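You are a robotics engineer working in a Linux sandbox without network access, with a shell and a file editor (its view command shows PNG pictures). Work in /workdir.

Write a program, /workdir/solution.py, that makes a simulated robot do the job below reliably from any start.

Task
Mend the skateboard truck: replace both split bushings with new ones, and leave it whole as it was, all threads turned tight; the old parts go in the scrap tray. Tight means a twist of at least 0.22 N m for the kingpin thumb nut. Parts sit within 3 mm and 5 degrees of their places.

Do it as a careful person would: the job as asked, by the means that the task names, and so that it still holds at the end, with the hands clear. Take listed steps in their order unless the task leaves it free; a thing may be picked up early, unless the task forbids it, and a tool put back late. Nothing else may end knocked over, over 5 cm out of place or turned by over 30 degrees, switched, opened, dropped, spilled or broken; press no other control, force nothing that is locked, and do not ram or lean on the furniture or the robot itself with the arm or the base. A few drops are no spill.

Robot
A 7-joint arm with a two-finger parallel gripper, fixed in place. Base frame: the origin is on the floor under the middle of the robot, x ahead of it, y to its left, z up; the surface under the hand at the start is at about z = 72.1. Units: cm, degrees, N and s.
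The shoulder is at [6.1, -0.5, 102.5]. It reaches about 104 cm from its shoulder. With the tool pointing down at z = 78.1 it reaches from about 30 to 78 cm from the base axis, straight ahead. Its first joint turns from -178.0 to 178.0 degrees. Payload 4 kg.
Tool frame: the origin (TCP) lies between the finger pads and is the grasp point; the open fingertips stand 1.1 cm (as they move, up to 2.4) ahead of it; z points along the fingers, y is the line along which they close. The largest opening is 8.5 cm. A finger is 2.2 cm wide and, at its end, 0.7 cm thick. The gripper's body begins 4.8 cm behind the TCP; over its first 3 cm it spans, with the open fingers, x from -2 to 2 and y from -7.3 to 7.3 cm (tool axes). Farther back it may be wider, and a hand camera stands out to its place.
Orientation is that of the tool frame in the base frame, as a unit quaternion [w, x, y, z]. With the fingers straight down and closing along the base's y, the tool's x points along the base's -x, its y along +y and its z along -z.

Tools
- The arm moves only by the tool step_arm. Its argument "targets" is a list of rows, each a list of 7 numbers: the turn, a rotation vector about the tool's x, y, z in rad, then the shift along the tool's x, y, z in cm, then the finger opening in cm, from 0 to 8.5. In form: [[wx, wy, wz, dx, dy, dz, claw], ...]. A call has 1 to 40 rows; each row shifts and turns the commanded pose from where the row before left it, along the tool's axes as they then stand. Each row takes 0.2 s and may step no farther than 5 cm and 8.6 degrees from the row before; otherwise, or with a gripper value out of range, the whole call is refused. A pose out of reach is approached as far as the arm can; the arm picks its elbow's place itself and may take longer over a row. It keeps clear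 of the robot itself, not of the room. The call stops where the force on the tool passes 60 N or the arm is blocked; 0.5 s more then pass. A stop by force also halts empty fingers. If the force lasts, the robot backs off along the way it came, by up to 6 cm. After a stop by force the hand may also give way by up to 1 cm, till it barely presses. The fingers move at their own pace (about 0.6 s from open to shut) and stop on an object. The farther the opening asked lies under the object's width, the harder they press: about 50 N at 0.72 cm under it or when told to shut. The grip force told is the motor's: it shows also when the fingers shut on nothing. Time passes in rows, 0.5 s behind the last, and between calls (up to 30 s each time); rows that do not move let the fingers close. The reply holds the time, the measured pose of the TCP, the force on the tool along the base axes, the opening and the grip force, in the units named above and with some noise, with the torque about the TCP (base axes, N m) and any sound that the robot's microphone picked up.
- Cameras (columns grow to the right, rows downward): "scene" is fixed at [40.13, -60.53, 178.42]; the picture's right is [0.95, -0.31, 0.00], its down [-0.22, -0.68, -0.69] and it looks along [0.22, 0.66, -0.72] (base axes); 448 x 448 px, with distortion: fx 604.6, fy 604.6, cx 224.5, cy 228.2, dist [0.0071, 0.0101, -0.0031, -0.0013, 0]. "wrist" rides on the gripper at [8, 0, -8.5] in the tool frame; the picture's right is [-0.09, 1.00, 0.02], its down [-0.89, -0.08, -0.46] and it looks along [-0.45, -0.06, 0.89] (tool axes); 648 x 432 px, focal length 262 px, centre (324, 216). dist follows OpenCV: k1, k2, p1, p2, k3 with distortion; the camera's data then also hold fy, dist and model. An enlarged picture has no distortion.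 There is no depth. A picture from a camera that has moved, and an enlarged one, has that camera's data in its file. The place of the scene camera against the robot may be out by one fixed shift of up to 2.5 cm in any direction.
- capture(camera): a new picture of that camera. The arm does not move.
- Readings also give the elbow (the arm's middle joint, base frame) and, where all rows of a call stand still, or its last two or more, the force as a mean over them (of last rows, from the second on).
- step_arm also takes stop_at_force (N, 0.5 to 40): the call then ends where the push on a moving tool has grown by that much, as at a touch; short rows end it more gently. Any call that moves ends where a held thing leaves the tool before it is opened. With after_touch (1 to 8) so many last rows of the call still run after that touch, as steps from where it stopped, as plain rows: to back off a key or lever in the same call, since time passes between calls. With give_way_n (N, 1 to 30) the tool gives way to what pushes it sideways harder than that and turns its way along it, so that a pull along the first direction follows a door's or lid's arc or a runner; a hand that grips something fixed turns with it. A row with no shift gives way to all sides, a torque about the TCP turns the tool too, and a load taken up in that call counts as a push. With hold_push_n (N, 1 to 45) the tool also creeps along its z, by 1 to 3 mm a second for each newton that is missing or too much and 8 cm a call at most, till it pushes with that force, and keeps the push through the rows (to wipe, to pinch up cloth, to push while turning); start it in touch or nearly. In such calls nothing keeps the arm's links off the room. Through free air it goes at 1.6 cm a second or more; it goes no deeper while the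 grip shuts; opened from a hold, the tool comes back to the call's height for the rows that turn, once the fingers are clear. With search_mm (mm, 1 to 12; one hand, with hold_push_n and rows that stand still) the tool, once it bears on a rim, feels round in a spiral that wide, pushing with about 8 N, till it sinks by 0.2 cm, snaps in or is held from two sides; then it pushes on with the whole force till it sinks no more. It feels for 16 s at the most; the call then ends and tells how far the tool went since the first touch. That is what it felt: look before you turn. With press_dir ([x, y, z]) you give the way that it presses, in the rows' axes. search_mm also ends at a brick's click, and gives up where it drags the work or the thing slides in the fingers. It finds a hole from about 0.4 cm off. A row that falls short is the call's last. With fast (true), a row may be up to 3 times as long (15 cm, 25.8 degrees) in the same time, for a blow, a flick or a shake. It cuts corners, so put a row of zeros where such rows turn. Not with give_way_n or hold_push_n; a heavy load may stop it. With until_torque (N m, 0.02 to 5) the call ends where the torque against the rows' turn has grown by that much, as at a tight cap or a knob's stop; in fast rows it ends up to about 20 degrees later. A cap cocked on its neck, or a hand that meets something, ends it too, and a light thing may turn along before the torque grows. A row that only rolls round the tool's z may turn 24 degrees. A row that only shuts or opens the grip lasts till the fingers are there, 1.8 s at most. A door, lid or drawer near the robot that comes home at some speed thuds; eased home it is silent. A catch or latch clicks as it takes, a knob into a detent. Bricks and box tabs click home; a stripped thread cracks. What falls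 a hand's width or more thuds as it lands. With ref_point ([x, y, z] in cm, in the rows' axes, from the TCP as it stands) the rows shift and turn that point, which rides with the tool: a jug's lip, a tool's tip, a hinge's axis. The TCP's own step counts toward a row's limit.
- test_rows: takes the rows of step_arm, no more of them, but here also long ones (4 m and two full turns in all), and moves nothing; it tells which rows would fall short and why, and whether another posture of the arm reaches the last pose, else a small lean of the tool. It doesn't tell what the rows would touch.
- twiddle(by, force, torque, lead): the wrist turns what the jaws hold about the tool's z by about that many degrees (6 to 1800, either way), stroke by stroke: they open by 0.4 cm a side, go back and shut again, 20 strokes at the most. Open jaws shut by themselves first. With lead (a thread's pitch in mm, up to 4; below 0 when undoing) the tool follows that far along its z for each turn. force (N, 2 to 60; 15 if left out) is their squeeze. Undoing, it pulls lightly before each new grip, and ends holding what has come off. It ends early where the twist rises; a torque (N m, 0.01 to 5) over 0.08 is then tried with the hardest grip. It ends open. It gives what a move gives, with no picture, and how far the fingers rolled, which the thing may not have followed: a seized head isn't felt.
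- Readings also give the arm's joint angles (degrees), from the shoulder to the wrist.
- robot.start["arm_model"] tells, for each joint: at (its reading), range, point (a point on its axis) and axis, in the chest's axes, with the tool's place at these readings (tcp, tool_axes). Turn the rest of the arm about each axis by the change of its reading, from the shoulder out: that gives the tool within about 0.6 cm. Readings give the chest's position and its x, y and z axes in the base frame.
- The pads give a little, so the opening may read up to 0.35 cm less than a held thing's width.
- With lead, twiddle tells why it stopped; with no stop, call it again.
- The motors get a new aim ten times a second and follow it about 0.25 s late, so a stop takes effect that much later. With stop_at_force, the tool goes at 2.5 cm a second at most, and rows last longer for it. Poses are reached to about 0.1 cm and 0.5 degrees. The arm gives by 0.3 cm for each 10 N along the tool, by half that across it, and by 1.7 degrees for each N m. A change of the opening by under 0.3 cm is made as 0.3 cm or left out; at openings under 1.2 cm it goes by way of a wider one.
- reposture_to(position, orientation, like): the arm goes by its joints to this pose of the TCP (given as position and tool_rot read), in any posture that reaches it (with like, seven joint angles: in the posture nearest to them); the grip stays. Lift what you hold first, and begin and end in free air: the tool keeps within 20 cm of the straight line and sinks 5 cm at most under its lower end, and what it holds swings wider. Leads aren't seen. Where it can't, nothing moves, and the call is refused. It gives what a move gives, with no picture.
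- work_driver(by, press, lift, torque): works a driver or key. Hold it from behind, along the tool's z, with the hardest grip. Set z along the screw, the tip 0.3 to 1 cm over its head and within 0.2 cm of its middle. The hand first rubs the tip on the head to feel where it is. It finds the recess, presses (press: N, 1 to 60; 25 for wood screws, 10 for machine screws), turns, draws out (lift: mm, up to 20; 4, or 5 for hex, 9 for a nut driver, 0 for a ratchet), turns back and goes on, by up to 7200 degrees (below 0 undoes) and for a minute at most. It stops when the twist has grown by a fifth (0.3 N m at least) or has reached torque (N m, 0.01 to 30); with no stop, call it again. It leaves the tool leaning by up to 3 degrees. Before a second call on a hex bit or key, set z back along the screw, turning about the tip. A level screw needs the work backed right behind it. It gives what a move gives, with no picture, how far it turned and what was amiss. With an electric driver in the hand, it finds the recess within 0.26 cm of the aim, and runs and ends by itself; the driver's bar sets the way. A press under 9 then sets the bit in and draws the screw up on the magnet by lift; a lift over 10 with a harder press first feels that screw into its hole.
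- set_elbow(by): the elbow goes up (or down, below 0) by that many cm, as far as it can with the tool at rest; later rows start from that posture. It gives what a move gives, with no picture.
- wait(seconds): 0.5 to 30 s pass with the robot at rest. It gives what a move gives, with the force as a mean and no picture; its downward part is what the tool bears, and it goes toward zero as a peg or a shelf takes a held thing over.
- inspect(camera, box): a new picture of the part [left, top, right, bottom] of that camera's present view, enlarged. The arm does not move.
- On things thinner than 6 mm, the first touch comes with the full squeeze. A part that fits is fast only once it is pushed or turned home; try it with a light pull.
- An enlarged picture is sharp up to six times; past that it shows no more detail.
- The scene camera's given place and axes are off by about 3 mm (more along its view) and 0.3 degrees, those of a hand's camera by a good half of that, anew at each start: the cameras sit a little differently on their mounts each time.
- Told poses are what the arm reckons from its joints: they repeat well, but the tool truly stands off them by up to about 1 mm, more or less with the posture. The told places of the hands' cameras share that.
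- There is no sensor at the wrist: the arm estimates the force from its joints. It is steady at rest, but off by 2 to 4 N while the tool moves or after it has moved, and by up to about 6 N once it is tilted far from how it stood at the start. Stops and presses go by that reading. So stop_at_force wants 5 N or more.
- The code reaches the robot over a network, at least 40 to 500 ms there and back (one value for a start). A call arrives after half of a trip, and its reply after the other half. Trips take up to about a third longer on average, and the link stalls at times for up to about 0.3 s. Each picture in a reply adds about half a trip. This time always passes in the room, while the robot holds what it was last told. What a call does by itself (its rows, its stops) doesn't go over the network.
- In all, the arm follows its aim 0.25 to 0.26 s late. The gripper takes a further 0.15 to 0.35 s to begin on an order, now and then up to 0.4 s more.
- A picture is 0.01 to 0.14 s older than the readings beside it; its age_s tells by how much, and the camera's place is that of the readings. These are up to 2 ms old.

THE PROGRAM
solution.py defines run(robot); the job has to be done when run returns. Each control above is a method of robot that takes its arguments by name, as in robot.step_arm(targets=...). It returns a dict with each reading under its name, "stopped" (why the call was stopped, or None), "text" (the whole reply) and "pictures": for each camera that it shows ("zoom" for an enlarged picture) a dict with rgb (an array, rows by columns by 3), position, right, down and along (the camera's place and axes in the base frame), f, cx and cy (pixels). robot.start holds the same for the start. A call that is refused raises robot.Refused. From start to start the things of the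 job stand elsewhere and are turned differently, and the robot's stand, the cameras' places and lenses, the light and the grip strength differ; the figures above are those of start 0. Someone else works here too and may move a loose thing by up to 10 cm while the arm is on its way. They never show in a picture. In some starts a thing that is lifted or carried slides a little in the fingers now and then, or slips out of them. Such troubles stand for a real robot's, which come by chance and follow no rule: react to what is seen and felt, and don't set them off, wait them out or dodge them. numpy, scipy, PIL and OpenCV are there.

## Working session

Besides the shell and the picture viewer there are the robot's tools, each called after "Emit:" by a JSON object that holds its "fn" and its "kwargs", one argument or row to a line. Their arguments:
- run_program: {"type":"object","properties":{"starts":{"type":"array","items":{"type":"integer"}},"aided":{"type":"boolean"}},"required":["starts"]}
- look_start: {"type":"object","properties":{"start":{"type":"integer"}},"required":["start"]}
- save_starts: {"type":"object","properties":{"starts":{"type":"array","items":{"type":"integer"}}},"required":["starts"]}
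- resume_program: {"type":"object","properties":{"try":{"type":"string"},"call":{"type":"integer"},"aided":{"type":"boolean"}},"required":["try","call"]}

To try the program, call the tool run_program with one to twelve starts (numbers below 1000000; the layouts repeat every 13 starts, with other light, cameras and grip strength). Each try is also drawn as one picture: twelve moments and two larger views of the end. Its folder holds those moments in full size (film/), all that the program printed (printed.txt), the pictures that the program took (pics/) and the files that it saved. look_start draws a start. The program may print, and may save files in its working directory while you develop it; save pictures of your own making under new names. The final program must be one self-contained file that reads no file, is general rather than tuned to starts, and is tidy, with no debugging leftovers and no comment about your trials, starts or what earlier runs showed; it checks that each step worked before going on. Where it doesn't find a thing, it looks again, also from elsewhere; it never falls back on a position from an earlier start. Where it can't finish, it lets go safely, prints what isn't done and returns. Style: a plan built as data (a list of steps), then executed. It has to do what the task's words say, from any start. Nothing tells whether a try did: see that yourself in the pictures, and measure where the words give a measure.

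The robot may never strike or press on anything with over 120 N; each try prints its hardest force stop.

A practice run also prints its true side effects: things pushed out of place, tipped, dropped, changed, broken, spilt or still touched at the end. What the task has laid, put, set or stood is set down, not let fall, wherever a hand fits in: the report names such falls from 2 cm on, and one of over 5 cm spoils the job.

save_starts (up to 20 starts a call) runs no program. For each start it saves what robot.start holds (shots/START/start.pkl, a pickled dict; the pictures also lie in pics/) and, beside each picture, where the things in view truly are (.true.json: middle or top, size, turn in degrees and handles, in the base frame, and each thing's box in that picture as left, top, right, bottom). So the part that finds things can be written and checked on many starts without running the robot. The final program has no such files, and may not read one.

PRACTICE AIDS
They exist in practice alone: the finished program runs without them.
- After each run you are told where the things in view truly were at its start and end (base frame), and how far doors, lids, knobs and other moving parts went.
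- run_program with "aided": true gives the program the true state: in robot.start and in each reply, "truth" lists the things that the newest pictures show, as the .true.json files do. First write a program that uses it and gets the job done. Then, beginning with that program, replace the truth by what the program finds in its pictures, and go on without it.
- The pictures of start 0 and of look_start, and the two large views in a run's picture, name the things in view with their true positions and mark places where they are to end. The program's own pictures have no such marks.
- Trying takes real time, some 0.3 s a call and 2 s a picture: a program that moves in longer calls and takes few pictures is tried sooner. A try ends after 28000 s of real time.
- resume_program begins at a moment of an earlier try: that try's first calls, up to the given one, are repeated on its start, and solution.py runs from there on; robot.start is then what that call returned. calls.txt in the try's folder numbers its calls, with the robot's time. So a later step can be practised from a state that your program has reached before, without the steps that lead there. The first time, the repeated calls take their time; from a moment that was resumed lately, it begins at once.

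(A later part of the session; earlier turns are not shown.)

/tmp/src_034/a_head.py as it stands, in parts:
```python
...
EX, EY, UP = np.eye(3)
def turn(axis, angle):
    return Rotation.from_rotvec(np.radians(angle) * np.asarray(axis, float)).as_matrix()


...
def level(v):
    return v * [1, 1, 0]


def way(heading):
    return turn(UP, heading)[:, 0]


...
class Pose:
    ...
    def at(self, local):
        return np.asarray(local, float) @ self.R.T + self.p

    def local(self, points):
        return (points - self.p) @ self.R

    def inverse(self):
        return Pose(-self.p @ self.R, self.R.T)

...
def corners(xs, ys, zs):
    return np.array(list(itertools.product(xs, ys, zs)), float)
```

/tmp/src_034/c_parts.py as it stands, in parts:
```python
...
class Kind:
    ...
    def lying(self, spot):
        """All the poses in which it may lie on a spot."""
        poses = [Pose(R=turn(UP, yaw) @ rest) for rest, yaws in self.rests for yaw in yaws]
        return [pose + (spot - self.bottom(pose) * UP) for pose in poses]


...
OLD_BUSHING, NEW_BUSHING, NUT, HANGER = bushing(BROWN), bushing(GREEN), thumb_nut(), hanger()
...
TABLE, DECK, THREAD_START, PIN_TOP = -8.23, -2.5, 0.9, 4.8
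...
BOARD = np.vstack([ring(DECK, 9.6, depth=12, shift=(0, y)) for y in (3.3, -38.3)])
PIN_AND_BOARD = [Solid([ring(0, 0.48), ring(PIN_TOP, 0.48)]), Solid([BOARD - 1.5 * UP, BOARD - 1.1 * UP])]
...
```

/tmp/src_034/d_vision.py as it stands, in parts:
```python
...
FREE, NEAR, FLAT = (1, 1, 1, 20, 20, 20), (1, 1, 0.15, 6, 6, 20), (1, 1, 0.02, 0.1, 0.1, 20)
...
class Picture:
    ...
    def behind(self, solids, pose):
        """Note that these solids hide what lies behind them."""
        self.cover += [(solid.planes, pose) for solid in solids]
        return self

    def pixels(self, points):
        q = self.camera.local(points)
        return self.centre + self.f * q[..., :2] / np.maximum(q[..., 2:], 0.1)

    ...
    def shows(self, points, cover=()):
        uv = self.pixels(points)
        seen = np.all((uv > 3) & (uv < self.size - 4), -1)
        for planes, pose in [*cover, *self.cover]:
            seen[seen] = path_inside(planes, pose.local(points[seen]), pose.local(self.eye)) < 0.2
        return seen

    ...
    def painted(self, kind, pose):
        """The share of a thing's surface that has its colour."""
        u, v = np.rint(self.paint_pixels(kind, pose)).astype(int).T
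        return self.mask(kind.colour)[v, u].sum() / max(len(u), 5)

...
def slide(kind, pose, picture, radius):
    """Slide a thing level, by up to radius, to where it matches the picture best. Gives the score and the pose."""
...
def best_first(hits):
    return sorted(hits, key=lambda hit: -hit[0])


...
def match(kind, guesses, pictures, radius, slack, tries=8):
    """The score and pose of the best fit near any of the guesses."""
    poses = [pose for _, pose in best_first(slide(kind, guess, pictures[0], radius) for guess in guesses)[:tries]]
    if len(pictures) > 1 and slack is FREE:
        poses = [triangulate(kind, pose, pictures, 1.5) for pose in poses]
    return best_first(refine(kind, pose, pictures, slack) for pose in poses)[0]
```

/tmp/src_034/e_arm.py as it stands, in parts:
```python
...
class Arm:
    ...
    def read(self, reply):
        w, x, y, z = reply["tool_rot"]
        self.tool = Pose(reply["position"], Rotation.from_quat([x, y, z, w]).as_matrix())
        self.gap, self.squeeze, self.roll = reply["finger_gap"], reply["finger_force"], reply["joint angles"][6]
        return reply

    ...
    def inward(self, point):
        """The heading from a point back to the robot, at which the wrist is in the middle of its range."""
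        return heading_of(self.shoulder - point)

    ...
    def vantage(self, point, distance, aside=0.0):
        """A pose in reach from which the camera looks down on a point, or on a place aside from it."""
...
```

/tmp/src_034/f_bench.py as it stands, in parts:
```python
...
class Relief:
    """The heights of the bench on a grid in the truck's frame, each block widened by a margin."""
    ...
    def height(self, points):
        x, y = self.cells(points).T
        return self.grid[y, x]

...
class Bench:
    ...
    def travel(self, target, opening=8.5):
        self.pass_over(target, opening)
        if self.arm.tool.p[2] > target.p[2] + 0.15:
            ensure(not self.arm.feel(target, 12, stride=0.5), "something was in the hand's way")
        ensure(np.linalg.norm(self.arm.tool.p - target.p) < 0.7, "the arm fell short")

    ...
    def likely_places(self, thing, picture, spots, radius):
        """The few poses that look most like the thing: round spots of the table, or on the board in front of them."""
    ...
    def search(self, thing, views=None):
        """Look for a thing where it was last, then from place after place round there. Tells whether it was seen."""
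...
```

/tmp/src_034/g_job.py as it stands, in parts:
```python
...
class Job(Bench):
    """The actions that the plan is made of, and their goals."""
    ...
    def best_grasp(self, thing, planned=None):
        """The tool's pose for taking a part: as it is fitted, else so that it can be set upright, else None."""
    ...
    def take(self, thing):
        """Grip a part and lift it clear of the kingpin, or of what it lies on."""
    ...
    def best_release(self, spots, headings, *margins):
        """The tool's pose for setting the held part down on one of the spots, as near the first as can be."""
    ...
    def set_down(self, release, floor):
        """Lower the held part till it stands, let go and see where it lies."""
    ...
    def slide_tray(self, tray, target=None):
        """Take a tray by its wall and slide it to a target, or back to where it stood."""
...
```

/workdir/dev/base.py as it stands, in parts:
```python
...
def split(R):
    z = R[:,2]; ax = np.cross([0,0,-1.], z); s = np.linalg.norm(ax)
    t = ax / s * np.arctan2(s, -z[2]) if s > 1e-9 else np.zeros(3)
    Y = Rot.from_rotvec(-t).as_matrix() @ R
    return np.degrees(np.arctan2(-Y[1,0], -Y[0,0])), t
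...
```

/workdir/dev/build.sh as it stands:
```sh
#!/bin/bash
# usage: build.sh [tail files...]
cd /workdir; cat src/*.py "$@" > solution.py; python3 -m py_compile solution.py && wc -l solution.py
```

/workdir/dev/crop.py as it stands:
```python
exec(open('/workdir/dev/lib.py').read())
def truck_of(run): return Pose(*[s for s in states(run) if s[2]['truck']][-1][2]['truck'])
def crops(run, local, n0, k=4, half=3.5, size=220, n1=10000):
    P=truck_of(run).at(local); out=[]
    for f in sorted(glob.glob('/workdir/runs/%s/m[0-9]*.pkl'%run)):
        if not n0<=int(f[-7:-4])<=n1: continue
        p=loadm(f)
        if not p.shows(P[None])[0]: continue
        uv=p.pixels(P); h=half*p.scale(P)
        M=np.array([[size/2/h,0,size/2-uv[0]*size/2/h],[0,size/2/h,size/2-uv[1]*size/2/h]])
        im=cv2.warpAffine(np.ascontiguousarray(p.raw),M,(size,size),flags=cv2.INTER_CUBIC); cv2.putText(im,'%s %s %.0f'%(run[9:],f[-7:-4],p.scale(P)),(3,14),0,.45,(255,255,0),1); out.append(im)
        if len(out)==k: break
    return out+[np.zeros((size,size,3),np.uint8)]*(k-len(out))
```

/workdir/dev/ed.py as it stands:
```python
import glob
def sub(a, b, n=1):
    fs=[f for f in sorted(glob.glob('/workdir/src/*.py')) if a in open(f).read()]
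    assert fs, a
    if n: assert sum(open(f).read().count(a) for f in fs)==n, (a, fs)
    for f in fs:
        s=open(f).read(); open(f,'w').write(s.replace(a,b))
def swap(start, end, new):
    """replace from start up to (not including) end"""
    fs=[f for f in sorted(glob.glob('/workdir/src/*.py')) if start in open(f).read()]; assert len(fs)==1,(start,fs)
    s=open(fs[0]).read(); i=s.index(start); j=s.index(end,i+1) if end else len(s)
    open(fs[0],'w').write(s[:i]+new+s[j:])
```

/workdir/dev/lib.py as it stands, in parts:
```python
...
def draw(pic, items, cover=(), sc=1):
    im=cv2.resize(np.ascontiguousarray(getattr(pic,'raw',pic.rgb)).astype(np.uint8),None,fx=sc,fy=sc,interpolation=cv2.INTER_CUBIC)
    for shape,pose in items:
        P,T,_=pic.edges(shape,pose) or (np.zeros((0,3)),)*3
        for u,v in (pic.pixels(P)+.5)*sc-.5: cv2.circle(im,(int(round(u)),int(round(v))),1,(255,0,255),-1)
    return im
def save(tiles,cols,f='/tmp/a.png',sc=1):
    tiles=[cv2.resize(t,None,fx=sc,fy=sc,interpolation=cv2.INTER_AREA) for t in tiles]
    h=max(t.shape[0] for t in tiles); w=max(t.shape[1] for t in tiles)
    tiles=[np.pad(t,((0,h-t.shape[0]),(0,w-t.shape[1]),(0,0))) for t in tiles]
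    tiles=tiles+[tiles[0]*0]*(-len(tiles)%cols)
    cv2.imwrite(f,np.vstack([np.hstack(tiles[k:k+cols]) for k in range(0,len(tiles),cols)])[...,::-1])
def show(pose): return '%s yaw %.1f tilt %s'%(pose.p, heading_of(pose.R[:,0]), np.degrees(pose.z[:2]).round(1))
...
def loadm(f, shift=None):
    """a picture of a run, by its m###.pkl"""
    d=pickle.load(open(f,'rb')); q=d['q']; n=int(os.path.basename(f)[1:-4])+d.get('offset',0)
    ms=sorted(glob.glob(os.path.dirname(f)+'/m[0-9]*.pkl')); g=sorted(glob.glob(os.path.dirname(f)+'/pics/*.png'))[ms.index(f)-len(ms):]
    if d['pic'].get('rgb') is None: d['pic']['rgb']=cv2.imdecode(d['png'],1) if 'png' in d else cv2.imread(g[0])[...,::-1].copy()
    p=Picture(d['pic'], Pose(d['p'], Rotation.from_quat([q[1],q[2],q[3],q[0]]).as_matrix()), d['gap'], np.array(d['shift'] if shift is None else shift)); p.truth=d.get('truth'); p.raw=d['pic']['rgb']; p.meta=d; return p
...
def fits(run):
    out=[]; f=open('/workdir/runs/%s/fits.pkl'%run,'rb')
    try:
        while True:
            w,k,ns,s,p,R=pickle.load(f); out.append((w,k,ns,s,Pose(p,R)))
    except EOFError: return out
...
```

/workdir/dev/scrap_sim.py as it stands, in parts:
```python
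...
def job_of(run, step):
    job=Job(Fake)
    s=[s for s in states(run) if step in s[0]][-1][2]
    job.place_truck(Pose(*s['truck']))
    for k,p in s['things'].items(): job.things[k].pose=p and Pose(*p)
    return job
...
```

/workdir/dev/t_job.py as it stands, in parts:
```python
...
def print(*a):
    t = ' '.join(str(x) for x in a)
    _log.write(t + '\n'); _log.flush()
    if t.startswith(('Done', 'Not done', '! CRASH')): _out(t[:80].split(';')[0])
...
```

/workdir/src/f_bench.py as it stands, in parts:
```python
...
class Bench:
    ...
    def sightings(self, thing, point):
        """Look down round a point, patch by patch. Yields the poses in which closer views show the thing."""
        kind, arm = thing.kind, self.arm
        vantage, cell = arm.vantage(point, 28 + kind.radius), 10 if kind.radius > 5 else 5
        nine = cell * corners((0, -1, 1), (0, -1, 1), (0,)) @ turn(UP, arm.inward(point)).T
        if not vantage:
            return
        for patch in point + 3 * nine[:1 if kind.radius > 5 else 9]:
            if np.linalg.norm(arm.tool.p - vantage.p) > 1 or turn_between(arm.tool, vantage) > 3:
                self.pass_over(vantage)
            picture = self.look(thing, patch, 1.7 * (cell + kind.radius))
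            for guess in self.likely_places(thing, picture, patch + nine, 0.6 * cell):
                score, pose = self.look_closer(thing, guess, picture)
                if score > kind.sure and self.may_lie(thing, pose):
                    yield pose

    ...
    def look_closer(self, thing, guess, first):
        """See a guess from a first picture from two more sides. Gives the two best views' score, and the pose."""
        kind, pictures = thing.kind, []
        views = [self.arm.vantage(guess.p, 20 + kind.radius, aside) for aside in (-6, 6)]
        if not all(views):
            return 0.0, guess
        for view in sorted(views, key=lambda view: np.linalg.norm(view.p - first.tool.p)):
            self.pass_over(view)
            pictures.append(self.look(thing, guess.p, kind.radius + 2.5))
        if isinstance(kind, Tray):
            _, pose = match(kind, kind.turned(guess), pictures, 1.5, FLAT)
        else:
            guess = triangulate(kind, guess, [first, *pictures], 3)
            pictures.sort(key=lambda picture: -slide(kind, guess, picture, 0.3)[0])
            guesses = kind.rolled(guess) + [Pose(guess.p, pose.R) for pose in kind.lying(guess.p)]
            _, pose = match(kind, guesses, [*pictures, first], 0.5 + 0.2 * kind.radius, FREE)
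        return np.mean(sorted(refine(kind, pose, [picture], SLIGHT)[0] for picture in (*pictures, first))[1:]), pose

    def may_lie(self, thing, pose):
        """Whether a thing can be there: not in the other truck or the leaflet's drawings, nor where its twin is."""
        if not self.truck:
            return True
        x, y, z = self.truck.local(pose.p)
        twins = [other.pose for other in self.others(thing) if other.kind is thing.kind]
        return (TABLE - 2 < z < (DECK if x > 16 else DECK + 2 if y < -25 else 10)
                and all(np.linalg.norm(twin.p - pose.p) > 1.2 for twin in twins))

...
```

View /tmp/a.png

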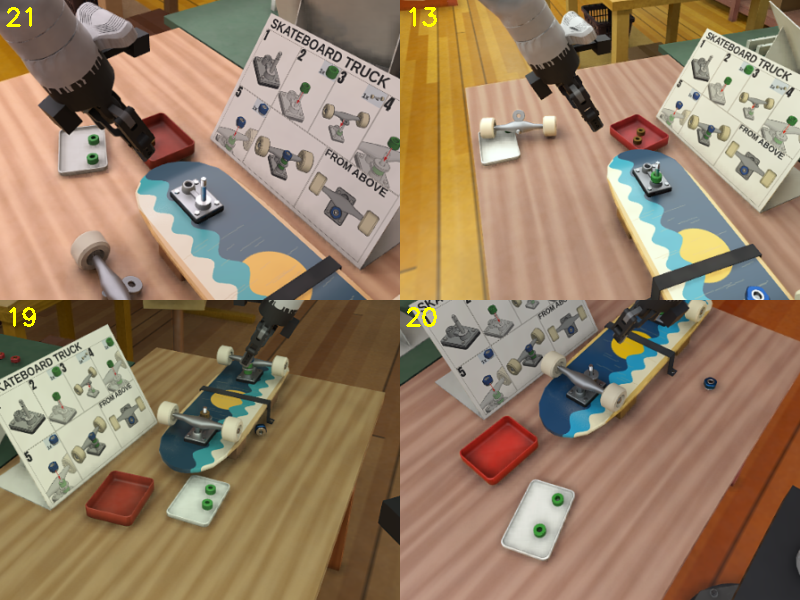

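```bash
cd /workdir && awk '/DROP/,0' runs/034_start19/log.txt | grep "  L \|  C \|  M " | sed 's/\[[^]]*\] yaw [^|]*| truck/truck/; s/array//g' | cut -c1-150 | head -12; echo; awk '/DROP fit the h/,0' runs/034_start13/log.txt | grep -B1 "  C 0.[3-9]\|Setback" | grep -v "^--\|^   \."| sed 's/\[[^]]*\] yaw [^|]*| truck/truck/; s/array//g' | cut -c1-150 | head -16
cat > /tmp/h.py <<'EOF'
exec(open('/workdir/dev/crop.py').read())
save(crops('034_start19',(-10.6,-13.1,-6.6),65,k=5,half=3.5,size=200)+crops('034_start13',(-23.9,37.7,-4.1),143,k=5,half=13,size=200),5)
EOF
python /tmp/h.py
```

```text
  L NUT 66 [0.35, 0.27, 0.24, 0.23, 0.21] [] 2.9s
  L NUT 67 [0.29, 0.28, 0.26, 0.24, 0.23] [] 3.3s
  L NUT 68 [0.19, 0.14] [] 2.1s
  L NUT 69 [0.37, 0.36, 0.34, 0.32, 0.29] [] 3.4s
  L NUT 70 [0.3, 0.29, 0.26, 0.25, 0.24] [] 3.6s
  L NUT 71 [0.25, 0.23, 0.22, 0.21, 0.2] [] 2.7s
  L NUT 72 [] [] 1.7s
  L NUT 73 [] [] 0.8s
  L NUT 74 [] [] 1.0s
  L NUT 76 [0.39, 0.38, 0.34, 0.33, 0.32] [([-0.1, -7.2, -0.9])] 4.9s
  M look_closer NUT [78, 80, 76] 0.23 truck [-0.02 -7.95 -2.68] yaw 101.6 z [ -1.   56.2 -11.2] | err [ 4.03 11.08  3.96] y-111.0 t90
  C 0.31 [0.46, 0.1, 0.16]

Setback (fit the hanger): forced
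  M look_closer HANGER [147, 149, 145] 0.27 truck [-1.91  2.6   1.03] yaw 103.1 z [56.7  6.3 -4.8] | err [ 21.13 -35.59   5.1 ] y72.0 t124
  C 0.36 [0.34, 0.08, 0.38]
  M look_closer HANGER [167, 165, 163] 0.31 truck [ 2.41 -2.51 -4.6 ] yaw 178.1 z [ -1.  -57.3  -1.9] | err [ 25.33 -40.81  -0.53] y72.0 t124
  C 0.36 [0.27, 0.25, 0.45]
  M look_closer HANGER [171, 169, 163] 0.33 truck [-1.54  2.9  -2.29] yaw -83.3 z [56.  -7.3  9.7] | err [ 21.51 -35.31   1.79] y72.0 t124
  C 0.37 [0.33, 0.27, 0.4]
  M look_closer HANGER [175, 173, 163] 0.31 truck [-1.69  2.44 -1.11] yaw -78.7 z [56.  -6.9 10.2] | err [ 21.36 -35.76   2.96] y72.0 t124
  C 0.37 [0.3, 0.22, 0.44]
  M look_closer HANGER [193, 191, 181] 0.31 truck [ 1.88  3.49 -3.15] yaw 87.9 z [-57.2   2.7   2.9] | err [ 24.95 -34.8    0.93] y72.0 t124
  C 0.35 [0.27, 0.31, 0.39]
  M look_closer HANGER [195, 197, 181] 0.20 truck [-1.62  1.61  1.12] yaw -54.3 z [-51.2  20.  -16.2] | err [ 21.4  -36.59   5.2 ] y72.0 t124
  C 0.31 [0.29, 0.0, 0.33]
  M look_closer HANGER [201, 203, 199] 0.32 truck [-1.53  2.63 -2.82] yaw -76.7 z [55.8 -3.8 12.3] | err [ 21.51 -35.57   1.26] y72.0 t124
  C 0.39 [0.27, 0.24, 0.5]
  M look_closer HANGER [205, 207, 199] 0.24 truck [1.18 5.5  0.31] yaw -174.1 z [ -4.  -55.7  13. ] | err [ 24.3  -32.78   4.39] y72.0 t124
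```

View /tmp/a.png

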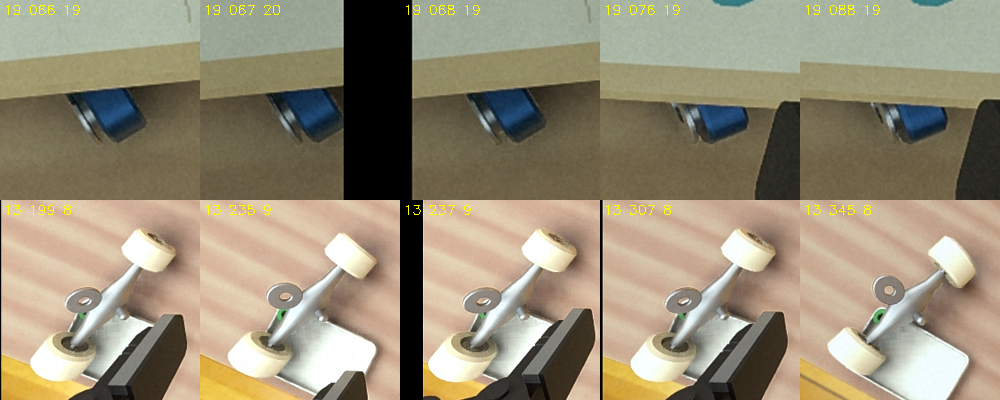

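```bash
cd /workdir && awk '/DROP fit the h/,0' runs/034_start13/log.txt | grep -B1 "  C 0.[4-9]" | grep -v "^--\|^   \."| sed 's/\[[^]]*\] yaw [^|]*| truck/truck/; s/array//g' | cut -c1-150; grep "L HANGER \(199\|235\|237\|307\|345\)" runs/034_start13/log.txt | sed 's/array//g' | cut -c1-190
cat > /tmp/h.py <<'EOF'
__name__='x'
exec(open('/workdir/dev/scrap_sim.py').read())
run='034_start19'; job=job_of(run,'undo the'); th=job.things['nut']; c=job.truck.at((-10.6,-13.1,TABLE)); T=[]
L=[int(l.split()[2]) for l in open('/workdir/runs/%s/log.txt'%run) if l.startswith('  L NUT')]
for n in L:
    p=loadm('/workdir/runs/%s/m%03d.pkl'%(run,n)).behind(PIN_AND_BOARD,job.truck)
    if np.linalg.norm(p.meta['point']-c)<10.5:
        s,q=match(NUT,NUT.lying(c),[p],1,FREE); print(n,job.truck.local(p.eye).round(0),'%.2f'%s,'slide %.2f'%best_first(slide(NUT,g,p,1) for g in NUT.lying(c))[0][0],'shown %.2f'%p.shows(q.at(NUT.points)).mean(),'paint %.2f'%p.painted(NUT,q),show(job.truck.inverse()@q))
        im=draw(p,[(NUT,q)],sc=2); u,v=(p.pixels(c+1.6*UP)*2).astype(int); T.append(np.pad(im,((100,100),(100,100),(0,0)))[v:v+200,u:u+200])
save(T,5)
EOF
python /tmp/h.py
```

```text
  M look_closer HANGER [227, 229, 217] 0.32 truck [ 2.28  4.98 -2.48] yaw -166.1 z [ -1.9 -56.4   9.9] | err [ 25.38 -33.32   1.59] y72.0 t124
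  C 0.41 [0.44, 0.19, 0.39]
  L HANGER 199 [0.59, 0.34, 0.33, 0.32, 0.31] [([-2.4,  5.9,  0.6]), ([-2.7,  7.4,  5. ]), ([1. , 7.5, 0.3]), ([-4.3, -0. ,  0.6])] 48.3s
  L HANGER 307 [0.59, 0.49, 0.35, 0.34, 0.32] [([-2.4,  5.9,  0.7]), ([ 0.9, 21.4, -5.3]), ([-3. ,  7.4,  5.5]), ([-4.5,  0. ,  0.9])] 38.8s
  L HANGER 345 [0.44, 0.42, 0.41, 0.37, 0.35] [([-10.1,   5.1,   0.5]), ([-18.5,  36.7,  -5. ]), ([-40.8,  10. ,  -5.1])] 27.6s
66 [ -9. -14.  22.] 0.43 slide 0.42 shown 0.65 paint 0.66 [-10.114 -13.453  -6.724] yaw -56.5 tilt [-24.5  51.8]
76 [-6. -5. 22.] 0.27 slide 0.30 shown 0.61 paint 0.49 [-10.277 -13.211  -6.602] yaw 170.4 tilt [ 14.3 -55.5]
88 [-6. -5. 22.] 0.30 slide 0.31 shown 0.71 paint 0.55 [-10.491 -13.087  -6.747] yaw 153.9 tilt [ 33.6 -46.4]
97 [ -6. -26.  22.] 0.13 slide 0.27 shown 0.22 paint 0.20 [-11.582 -12.898  -6.751] yaw 38.0 tilt [52.3 23.4]
114 [-19.  -5.  21.] 0.48 slide 0.69 shown 1.00 paint 0.82 [-10.549 -13.25   -6.721] yaw 77.3 tilt [ 23.1 -52.4]
116 [-19.  -5.  21.] 0.48 slide 0.69 shown 1.00 paint 0.77 [-10.556 -13.227  -6.673] yaw 70.1 tilt [ 23.1 -52.4]
127 [-20. -28.  21.] 0.50 slide 0.66 shown 0.99 paint 0.60 [-10.594 -13.04   -6.727] yaw -36.0 tilt [ 27.2 -50.3]
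130 [-20. -28.  21.] 0.55 slide 0.67 shown 1.00 paint 0.62 [-10.547 -12.943  -6.877] yaw -18.9 tilt [ 27.5 -50.2]
171 [12. -5. 22.] 0.00 slide 0.00 shown 0.03 paint 0.00 [-10.6   -13.1    -7.265] yaw -43.9 tilt [0. 0.]
193 [ 12. -26.  22.] 0.00 slide 0.00 shown 0.04 paint 0.00 [-10.6   -13.1    -7.265] yaw -43.9 tilt [0. 0.]
214 [ -7. -46.  22.] 0.00 slide 0.00 shown 0.00 paint 0.00 [-10.6   -13.1    -7.265] yaw -43.9 tilt [0. 0.]
```

View /tmp/a.png

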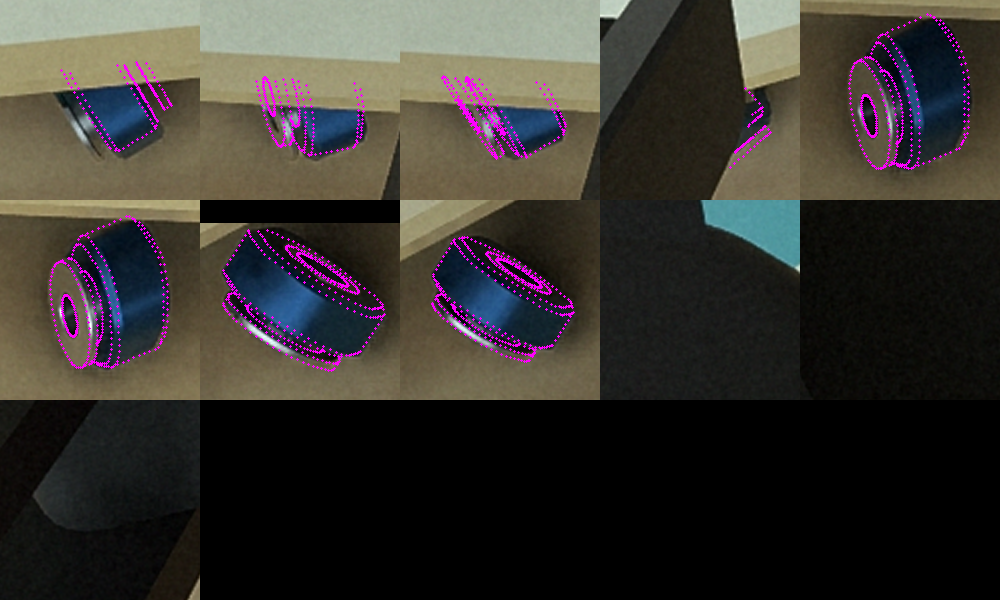

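```bash
cd /workdir && cat > /tmp/st.py <<'EOF'
import glob,re,collections,numpy as np
S=collections.defaultdict(list)
for f in glob.glob('/workdir/runs/027_*/log.txt')+glob.glob('/workdir/runs/03*/log.txt'):
    L=open(f).read().split('\n')
    for a,b in zip(L,L[1:]):
        if b.startswith('  C ') and 'look_closer' in a and '| err' in a:
            e=np.linalg.norm([float(x) for x in re.search(r'err \[([^]]*)\]',a).group(1).split()]); k=a.split()[2]
            S[k,e<(1.6 if k=='HANGER' else .7)].append(float(b.split()[1]))
for k in ('NUT','OLD_BUSHING','NEW_BUSHING','HANGER'):
    print(k,'true',len(S[k,True]),sorted(S[k,True])[:10],'false',len(S[k,False]),sorted(S[k,False])[::-1][:8])
EOF
python /tmp/st.py
cat > /tmp/h.py <<'EOF'
__name__='x'
exec(open('/workdir/dev/scrap_sim.py').read())
run='034_start13'; job=job_of(run,'fit the hanger'); th=job.things['hanger']
P=lambda n,run=run: loadm('/workdir/runs/%s/m%03d.pkl'%(run,n)).behind(PIN_AND_BOARD,job.truck)
first=P(199); point=first.meta['point']; nine=10*corners((0,-1,1),(0,-1,1),(0,))@turn(UP,job.arm.inward(point)).T
print(job.truck.local(point))
_m=match
def match(*a,**k):
    r=_m(*a,**k); print('%.2f'%r[0],show(job.truck.inverse()@r[1])); return r
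job.likely_places(th,first,point+nine,6)
EOF
python /tmp/h.py; grep -A8 "L HANGER 345" runs/034_start13/log.txt | grep -v "^   \." | sed 's/\[[^]]*\] yaw [^|]*| truck/truck/; s/array//g' | cut -c1-150; grep "L HANGER" runs/034_start13/log.txt | cut -c12-22 | tr '\n' ' '
```

```text
NUT true 30 [0.38, 0.44, 0.47, 0.51, 0.53, 0.56, 0.59, 0.59, 0.61, 0.61] false 41 [0.77, 0.42, 0.34, 0.33, 0.33, 0.32, 0.32, 0.31]
OLD_BUSHING true 73 [0.47, 0.47, 0.48, 0.5, 0.52, 0.56, 0.58, 0.58, 0.59, 0.6] false 405 [0.66, 0.65, 0.65, 0.64, 0.64, 0.63, 0.57, 0.56]
NEW_BUSHING true 165 [0.62, 0.68, 0.73, 0.73, 0.74, 0.74, 0.74, 0.75, 0.75, 0.75] false 0 []
HANGER true 53 [0.26, 0.27, 0.27, 0.29, 0.29, 0.31, 0.35, 0.54, 0.54, 0.55] false 199 [0.58, 0.42, 0.41, 0.39, 0.39, 0.39, 0.38, 0.37]
[-8.   16.   -8.23]
0.59 [-2.42   5.879  0.598] yaw -79.5 tilt [55.9 -0.4]
0.35 [-2.657  7.449  4.955] yaw -172.8 tilt [  6.6 -54.6]
0.32 [-4.317 -0.052  0.603] yaw 6.5 tilt [-30.8  36.8]
0.33 [1.033 7.491 0.324] yaw 159.1 tilt [10.8 51. ]
  L HANGER 345 [0.44, 0.42, 0.41, 0.37, 0.35] [([-10.1,   5.1,   0.5]), ([-18.5,  36.7,  -5. ]), ([-40.8,  10. ,  -5.1])] 27.6s
  M look_closer HANGER [347, 349, 345] 0.21 truck [-8.75  4.07 -0.93] yaw -98.3 z [56.6 -8.4  2. ] | err [ 14.33 -33.96   3.14] y72.0 t124
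  C 0.24 [0.17, 0.32, 0.16]
  M look_closer HANGER [351, 353, 345] 0.20 truck [-20.49  37.41  -8.8 ] yaw -23.6 z [23.2 52.4  1. ] | err [ 3.4  -0.34 -4.72] y72.0 t124
  C 0.22 [0.19, 0.21, 0.24]
145 [0.35,  163 [0.47,  181 [0.47,  199 [0.59,  217 [0.47,  239 [0.38,  253 [0.48,  271 [0.45,  289 [0.41,  307 [0.59,  325 [0.43,  343 [0.48,  345 [0.44,  359 [0.43,  365 [0.43,  383 [0.5, 0 401 [0.37,  419 [0.47,  437 [0.52,  439 [0.45,  446 [0.34,  452 [0.45,  458 [0.35,  477 [0.47,  
```

```bash
cd /workdir && cat >> /tmp/st.py <<'EOF'
print('trays/truck',[(k,sorted(v)[:3]) for k,v in S.items() if 'TR' in k[0]])
for f in glob.glob('/workdir/runs/027_*/log.txt')+glob.glob('/workdir/runs/03*/log.txt'):
    L=open(f).read().split('\n')
    for a,b in zip(L,L[1:]):
        if b.startswith('  C ') and 'look_closer' in a and '| err' in a and 'TR' not in a and float(b.split()[1])>=.44:
            e=np.linalg.norm([float(x) for x in re.search(r'err \[([^]]*)\]',a).group(1).split()]); k=a.split()[2]
            x,y,z=[float(x) for x in re.search(r'truck \[([^]]*)\]',a).group(1).split()]
            if e>1.6 and -10.2<z<(-2.5 if x>16 else -.5 if y<-25 else 10): print(f[14:-8],k,b.split()[1],(x,y,z))
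EOF
python /tmp/st.py | tail -n +5
```

```text
trays/truck [(('TRUCK', np.False_), [0.56, 0.57, 0.58]), (('SCRAP_TRAY', np.False_), [0.66, 0.67, 0.68]), (('SPARES_TRAY', np.True_), [0.6, 0.68, 0.68]), (('SPARES_TRAY', np.False_), [0.7, 0.75, 0.79])]
027_start14 OLD_BUSHING 0.44 (-10.67, -17.31, -2.81)
027_start14 OLD_BUSHING 0.48 (4.52, -18.36, -2.49)
027_start13 OLD_BUSHING 0.44 (3.99, 17.59, -5.02)
027_start13 OLD_BUSHING 0.46 (12.47, 27.0, -6.36)
027_start15 OLD_BUSHING 0.48 (9.84, 3.68, 4.75)
027_start25 OLD_BUSHING 0.64 (-18.83, 20.28, -8.13)
027_start25 OLD_BUSHING 0.65 (-17.06, 19.95, -5.28)
027_start25 OLD_BUSHING 0.47 (11.05, 19.49, -5.74)
027_start25 OLD_BUSHING 0.66 (-15.65, 19.99, -4.85)
027_start25 OLD_BUSHING 0.47 (-18.62, 6.81, -7.15)
027_start25 OLD_BUSHING 0.65 (-17.55, 20.04, -6.09)
027_start25 OLD_BUSHING 0.63 (-18.32, 19.98, -6.08)
027_start25 OLD_BUSHING 0.64 (-17.23, 19.98, -5.62)
034_start21 OLD_BUSHING 0.46 (10.95, 20.31, -6.26)
034_start21 OLD_BUSHING 0.46 (4.53, -18.35, -2.68)
033_start16 NUT 0.77 (3.12, -8.98, -1.21)
033_start6 HANGER 0.58 (-25.95, 12.42, -5.35)
```

```bash
cd /workdir && python - <<'EOF'
exec(open('dev/ed.py').read())
sub('if score > kind.sure and self.may_lie(thing, pose):','if score > max(kind.sure, 0.45) and self.may_lie(thing, pose):')
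sub('''        kind, pictures = thing.kind, []
        views = [self.arm.vantage(guess.p, 20 + kind.radius, aside) for aside in (-6, 6)]
''','''        kind, point, pictures = thing.kind, guess.p, []
        if kind.radius < 5 and self.under_board(point, 3):
            point = point + 0.7 * level(first.eye - point)
        views = [self.arm.vantage(point, 20 + kind.radius, aside) for aside in (-6, 6)]
''')
sub('''    def may_lie(self, thing, pose):
        """Whether a thing can be there: not in the other truck or the leaflet's drawings, nor where its twin is."""
        if not self.truck:
            return True
''','''    def under_board(self, points, margin=0.0):
        return points[..., 2] < Relief(self.truck, [self.truck.at(BOARD)], margin).height(points) - 1

    def may_lie(self, thing, pose):
        """Whether a thing can be there: not in the board, the other truck or the leaflet, nor where its twin is."""
        if not self.truck:
            return True
        if thing.kind is HANGER and self.under_board(pose.at(HANGER.points)).mean() > 0.3:
            return False
''')
sub('''        return points[..., 2] < Relief(self.truck, [self.truck.at(BOARD)], margin).height(points) - 1
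''','''        """Which of these points have the board above them, or within a margin of that."""
        top = Relief(self.truck, [self.truck.at(BOARD)], margin).height(points)
        return np.maximum(points[..., 2], self.table) < top - 1
''')
EOF
cat > /tmp/h.py <<'EOF'
__name__='x'
exec(open('/workdir/dev/scrap_sim.py').read())
run='034_start19'; job=job_of(run,'undo the'); th=job.things['nut']; c=job.truck.at((-10.6,-13.1,TABLE))
p=loadm('/workdir/runs/%s/m130.pkl'%run).behind(PIN_AND_BOARD,job.truck)
s,th.pose=match(NUT,NUT.lying(c),[p],1,FREE); print(job.under_board(th.pose.p,3), job.under_board(job.things['new lower'].pose.p,3))
g=job.best_grasp(th); print(g and show(job.truck.inverse()@g))
ok=bad=0
for run in [os.path.basename(r) for r in glob.glob('/workdir/runs/03[34]*')]:
    job=job_of(run,'undo the')
    for f in fits(run):
        if f[1]=='HANGER' and f[0]=='look_closer':
            m=job.may_lie(job.things['hanger'],f[4])
            if f[3]>.48 and not m: print(run,f[2],f[3],show(job.truck.inverse()@f[4]))
            if f[3]<.4: ok+=m; bad+=not m
print(ok,bad)
EOF
python /tmp/h.py; for s in 15 22; do grep -B6 -A4 "stop_at_force': 15" runs/034_start$s/log.txt | cut -c1-130; grep "Setback" runs/034_start$s/log.txt; done
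```

```text
True False
None
116 25
  M glimpse SPARES_TRAY [396] 0.65 [52.14 21.22 71.51] yaw 146.0 z [-0.  -0.  57.3] | truck [-20.3   22.92  -8.24] yaw 148.4 z [-0
STEP slide the spares tray back if it was shifted call 396
   .397 r9 t1339 [47.48 27.44 81.51] J7 11 [ 0.  -0.3] F [-1.3, -1.3, 0.5] gap 2.47 0.1  
   .398 r9{'stop_at_force': 12} t1342 [47.47 27.37 77.55] J7 10 [ 0.  -0.3] F [-0.8, -1.8, 0.6] gap 2.47 0.1  
   .399 r17{'stop_at_force': 10} t1346 [47.51 27.33 74.46] J7 10 [-0.3  0.2] F [-0.9, -1.1, 0.8] gap 2.47 0.0  
   .400 r2 t1347 [47.51 27.34 74.47] J7 10 [-0.3  0.2] F [-0.6, -1.0, 0.9] gap 0.29 53.7  
   .401 r22{'stop_at_force': 15} t1352 [55.18 24.14 74.49] J7 8 [0.1 0. ] F [-0.4, -1.0, 0.3] gap 0.29 52.8  
   .402 r2 t1354 [55.18 24.14 74.49] J7 8 [0.2 0.2] F [-0.4, -0.9, 0.3] gap 2.47 0.0  
   .403 r5 t1355 [55.15 24.09 77.49] J7 9 [0.2 0.2] F [-0.9, -1.1, -0.9] gap 2.47 0.0  
   .404 r9 t1358 [57.81 18.79 84.69] J7 -8 [13.8  4.5] F [-0.9, 0.3, -0.8] gap 8.52 0.0  
  M glimpse SPARES_TRAY [405] 0.70 [58.45 17.16 71.51] yaw -46.1 z [-0.   0.  57.3] | truck [-13.82  19.12  -8.24] yaw -43.7 z [-0
Setback (lift off the hanger and lay it aside): forced
Setback (set the thumb nut on the thread): forced
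  M glimpse SPARES_TRAY [312] 0.69 [56.4  45.79 71.2 ] yaw 143.3 z [-0.  -0.  57.3] | truck [-13.05  27.95  -8.23] yaw 137.9 z [-0
STEP slide the spares tray back if it was shifted call 312
   .313 r8 t1174 [52.04 52.13 81.21] J7 3 [ 0.1 -0.1] F [-1.2, 0.9, -0.8] gap 2.48 0.2  
   .314 r9{'stop_at_force': 12} t1176 [52.03 52.1  77.16] J7 3 [ 0.1 -0.1] F [-1.6, -0.6, 0.8] gap 2.48 0.0  
   .315 r16{'stop_at_force': 10} t1180 [52.07 52.14 74.19] J7 3 [-0.1  0.1] F [-2.4, -0.6, -0.4] gap 2.48 0.0  
   .316 r2 t1182 [52.07 52.14 74.19] J7 3 [-0.2  0.2] F [-2.3, -0.6, -0.8] gap 0.29 78.5  
   .317 r16{'stop_at_force': 15} t1185 [55.95 47.85 74.19] J7 -1 [0.1 0.1] F [-2.2, 0.6, -0.2] gap 0.29 78.4  
   .318 r2 t1187 [55.94 47.86 74.19] J7 -1 [0.1 0.1] F [-2.4, 0.6, -0.2] gap 2.48 0.1  
   .319 r5 t1189 [55.97 47.85 77.21] J7 -1 [0.1 0.1] F [-2.4, 0.3, -1.1] gap 2.48 0.0  
   .320 r9 t1191 [56.22 38.36 84.6 ] J7 -5 [19.1 14.7] F [-0.6, -1.2, 1.5] gap 8.52 0.1  
  M glimpse SPARES_TRAY [321] 0.67 [59.28 40.89 71.2 ] yaw -45.7 z [ 0.  -0.  57.3] | truck [-10.64  22.8   -8.23] yaw -51.1 z [ 0
Setback (lift off the hanger and lay it aside): forced
Setback (fit the hanger): forced
```

```bash
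cd /workdir && cat > dev/t_room.py <<'EOF'
# ---- make_room test, development only
def _stage(job, thing):
    tray = job.things['scrap tray']; start = tray.pose
    spot = job.truck.at((8.82, 22.1, TABLE) if job.truck.local(start.p)[1] > 29 else (8.5, 16.9, TABLE))
    job.slide_tray(tray, start + 6 * job.truck.R @ way(100))
    job.take(thing)
    release = job.best_release([spot], job.arm.inward(spot) + np.array([0, -30, 30]), 0.4)
    job.travel(release + 2 * UP); job.set_down(release, job.table)
    job.slide_tray(tray, start)
    print('STAGED', show(job.truck.inverse() @ thing.pose), job.best_grasp(thing))
PLAN = PLAN[:6] + [('stage', 'new lower', _stage, None), ('scrap it', 'new lower', Job.scrap, Job.is_scrapped)] + PLAN[-4:]
EOF
dev/build.sh dev/t_log.py dev/t_job.py dev/t_room.py
```

```text
1524 solution.py
```

Emit:
{"fn": "run_program", "kwargs": {
  "starts": [9,21],
  "aided": true
}}

```text
start 9: the program ran to its end; ended at 274 s after 111 calls; force stops 0; side effects: none; picture: runs/035_start9/film.png
truly, at the start (base frame, cm): barrel bushing middle [57.1, 43.9, 72.3], turned 72.0 degrees; wheeled truck hanger middle [71.8, 21.3, 81.8], turned -85.0 degrees; barrel bushing middle [59.1, 37.2, 72.3], turned 126.0 degrees; kingpin thumb nut middle [72.0, 19.2, 83.9], turned -85.0 degrees; split bushing middle [72.0, 19.2, 80.2], turned -85.0 degrees; split bushing middle [72.0, 19.2, 82.2], turned -85.0 degrees; scrap tray inside top [76.8, 51.0, 71.6], turned -99.0 degrees
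truly, at the end (base frame, cm): barrel bushing middle [77.0, 51.0, 72.3], turned 81.0 degrees; wheeled truck hanger middle [71.8, 21.3, 81.8], turned -85.0 degrees; barrel bushing middle [59.1, 37.2, 72.3], turned 126.0 degrees; kingpin thumb nut middle [72.0, 19.2, 83.9], turned -85.0 degrees; split bushing middle [72.0, 19.2, 80.2], turned -85.0 degrees; split bushing middle [72.0, 19.2, 82.2], turned -85.0 degrees; scrap tray inside top [77.0, 51.1, 71.6], turned -98.0 degrees; spares tray middle [59.2, 40.9, 71.8], turned -46.0 degrees
Done: both bushings are replaced, the nut is tight and the old ones lie in the s

start 21: the program ran to its end; ended at 258 s after 114 calls; force stops 0; side effects: none; picture: runs/035_start21/film.png
truly, at the start (base frame, cm): barrel bushing middle [61.9, 40.0, 73.9], turned -86.0 degrees; wheeled truck hanger middle [65.7, 7.9, 83.4], turned -92.0 degrees; barrel bushing middle [58.8, 34.4, 73.9], turned -119.0 degrees; kingpin thumb nut middle [65.6, 5.7, 85.4], turned 38.0 degrees; split bushing middle [65.6, 5.7, 81.7], turned -92.0 degrees; split bushing middle [65.6, 5.7, 83.7], turned -92.0 degrees; scrap tray inside top [72.7, 30.9, 73.2], turned -93.0 degrees
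truly, at the end (base frame, cm): barrel bushing middle [71.8, 29.7, 73.9], turned -115.0 degrees; wheeled truck hanger middle [65.7, 7.9, 83.4], turned -92.0 degrees; barrel bushing middle [58.8, 34.4, 73.9], turned -119.0 degrees; kingpin thumb nut middle [65.6, 5.7, 85.4], turned 38.0 degrees; split bushing middle [65.6, 5.7, 81.7], turned -92.0 degrees; split bushing middle [65.6, 5.7, 83.7], turned -92.0 degrees; scrap tray inside top [72.8, 31.2, 73.2], turned -93.0 degrees; scrap tray middle [72.8, 31.2, 74.3], turned -93.0 degrees
Done: both bushings are replaced, the nut is tight and the old ones lie in the s
```

```bash
cd /workdir && for s in 9 21; do echo == $s; grep "Setback\|STAGED\|stop_at_force': 15\|STEP s\|Error" runs/035_start$s/log.txt | cut -c1-140; done; dev/build.sh
```

```text
== 9
STEP stage call 44
   .49 r17{'stop_at_force': 15} t122 [69.49 53.98 75.15] J7 52 [ 4.2 28.5] F [1.0, -1.2, 3.6] gap 0.28 70.5  
   .72 r17{'stop_at_force': 15} t177 [71.11 48.05 75.04] J7 56 [ 4.  28.4] F [-0.7, -0.7, 0.9] gap 0.28 70.8  
STAGED [ 9.17 22.4  -7.56] yaw -5.1 z [ 0.4 -0.1 57.3] None
STEP scrap it call 76
   .81 r14{'stop_at_force': 15} t202 [69.76 52.8  74.95] J7 52 [ 4.2 28.3] F [-0.4, -1.0, 1.4] gap 0.28 70.5  
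STEP slide the scrap tray back if it was shifted call 99
   .104 r14{'stop_at_force': 15} t258 [71.15 48.03 75.06] J7 56 [ 4.  28.4] F [0.9, -0.7, 1.5] gap 0.28 71.0  
STEP slide the spares tray back if it was shifted call 110
== 21
STEP stage call 44
   .49 r16{'stop_at_force': 15} t108 [69.06 30.17 76.92] J7 -28 [-0.1  0.1] F [-0.2, -0.3, 0.2] gap 0.29 29.1  
   .72 r16{'stop_at_force': 15} t159 [69.89 24.32 76.93] J7 -23 [ 0.1 -0. ] F [-0.6, -0.8, 2.5] gap 0.29 29.2  
STAGED [ 8.53 16.87 -7.52] yaw 1.9 z [ 0.1 -0.2 57.3] <<run_path>.Pose object at 0x7f0c3e8a4770>
STEP scrap it call 76
   .84 r14{'stop_at_force': 15} t191 [69.38 29.4  77.12] J7 -21 [-0.  -0.1] F [0.9, -0.8, 4.9] gap 0.29 29.4  
STEP slide the scrap tray back if it was shifted call 102
   .107 r14{'stop_at_force': 15} t244 [70.   24.45 76.89] J7 -22 [0.2 0.2] F [0.1, -0.7, 2.1] gap 0.29 29.0  
STEP slide the spares tray back if it was shifted call 113
1420 solution.py
```

```bash
cd /workdir && rm -rf /tmp/src_036 && cp -r src /tmp/src_036 && awk 'length>120' solution.py; python -m pyflakes solution.py 2>&1 | head; grep -n "pickle\|open(\|truth\|development" solution.py; tail -3 solution.py
```

```text
python3.13: No module named pyflakes
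            print("Not done: " + "; ".join(text for text, *_ in PLAN[index:]))
            return
    print("Done: both bushings are replaced, the nut is tight and the old ones lie in the scrap tray.")
```

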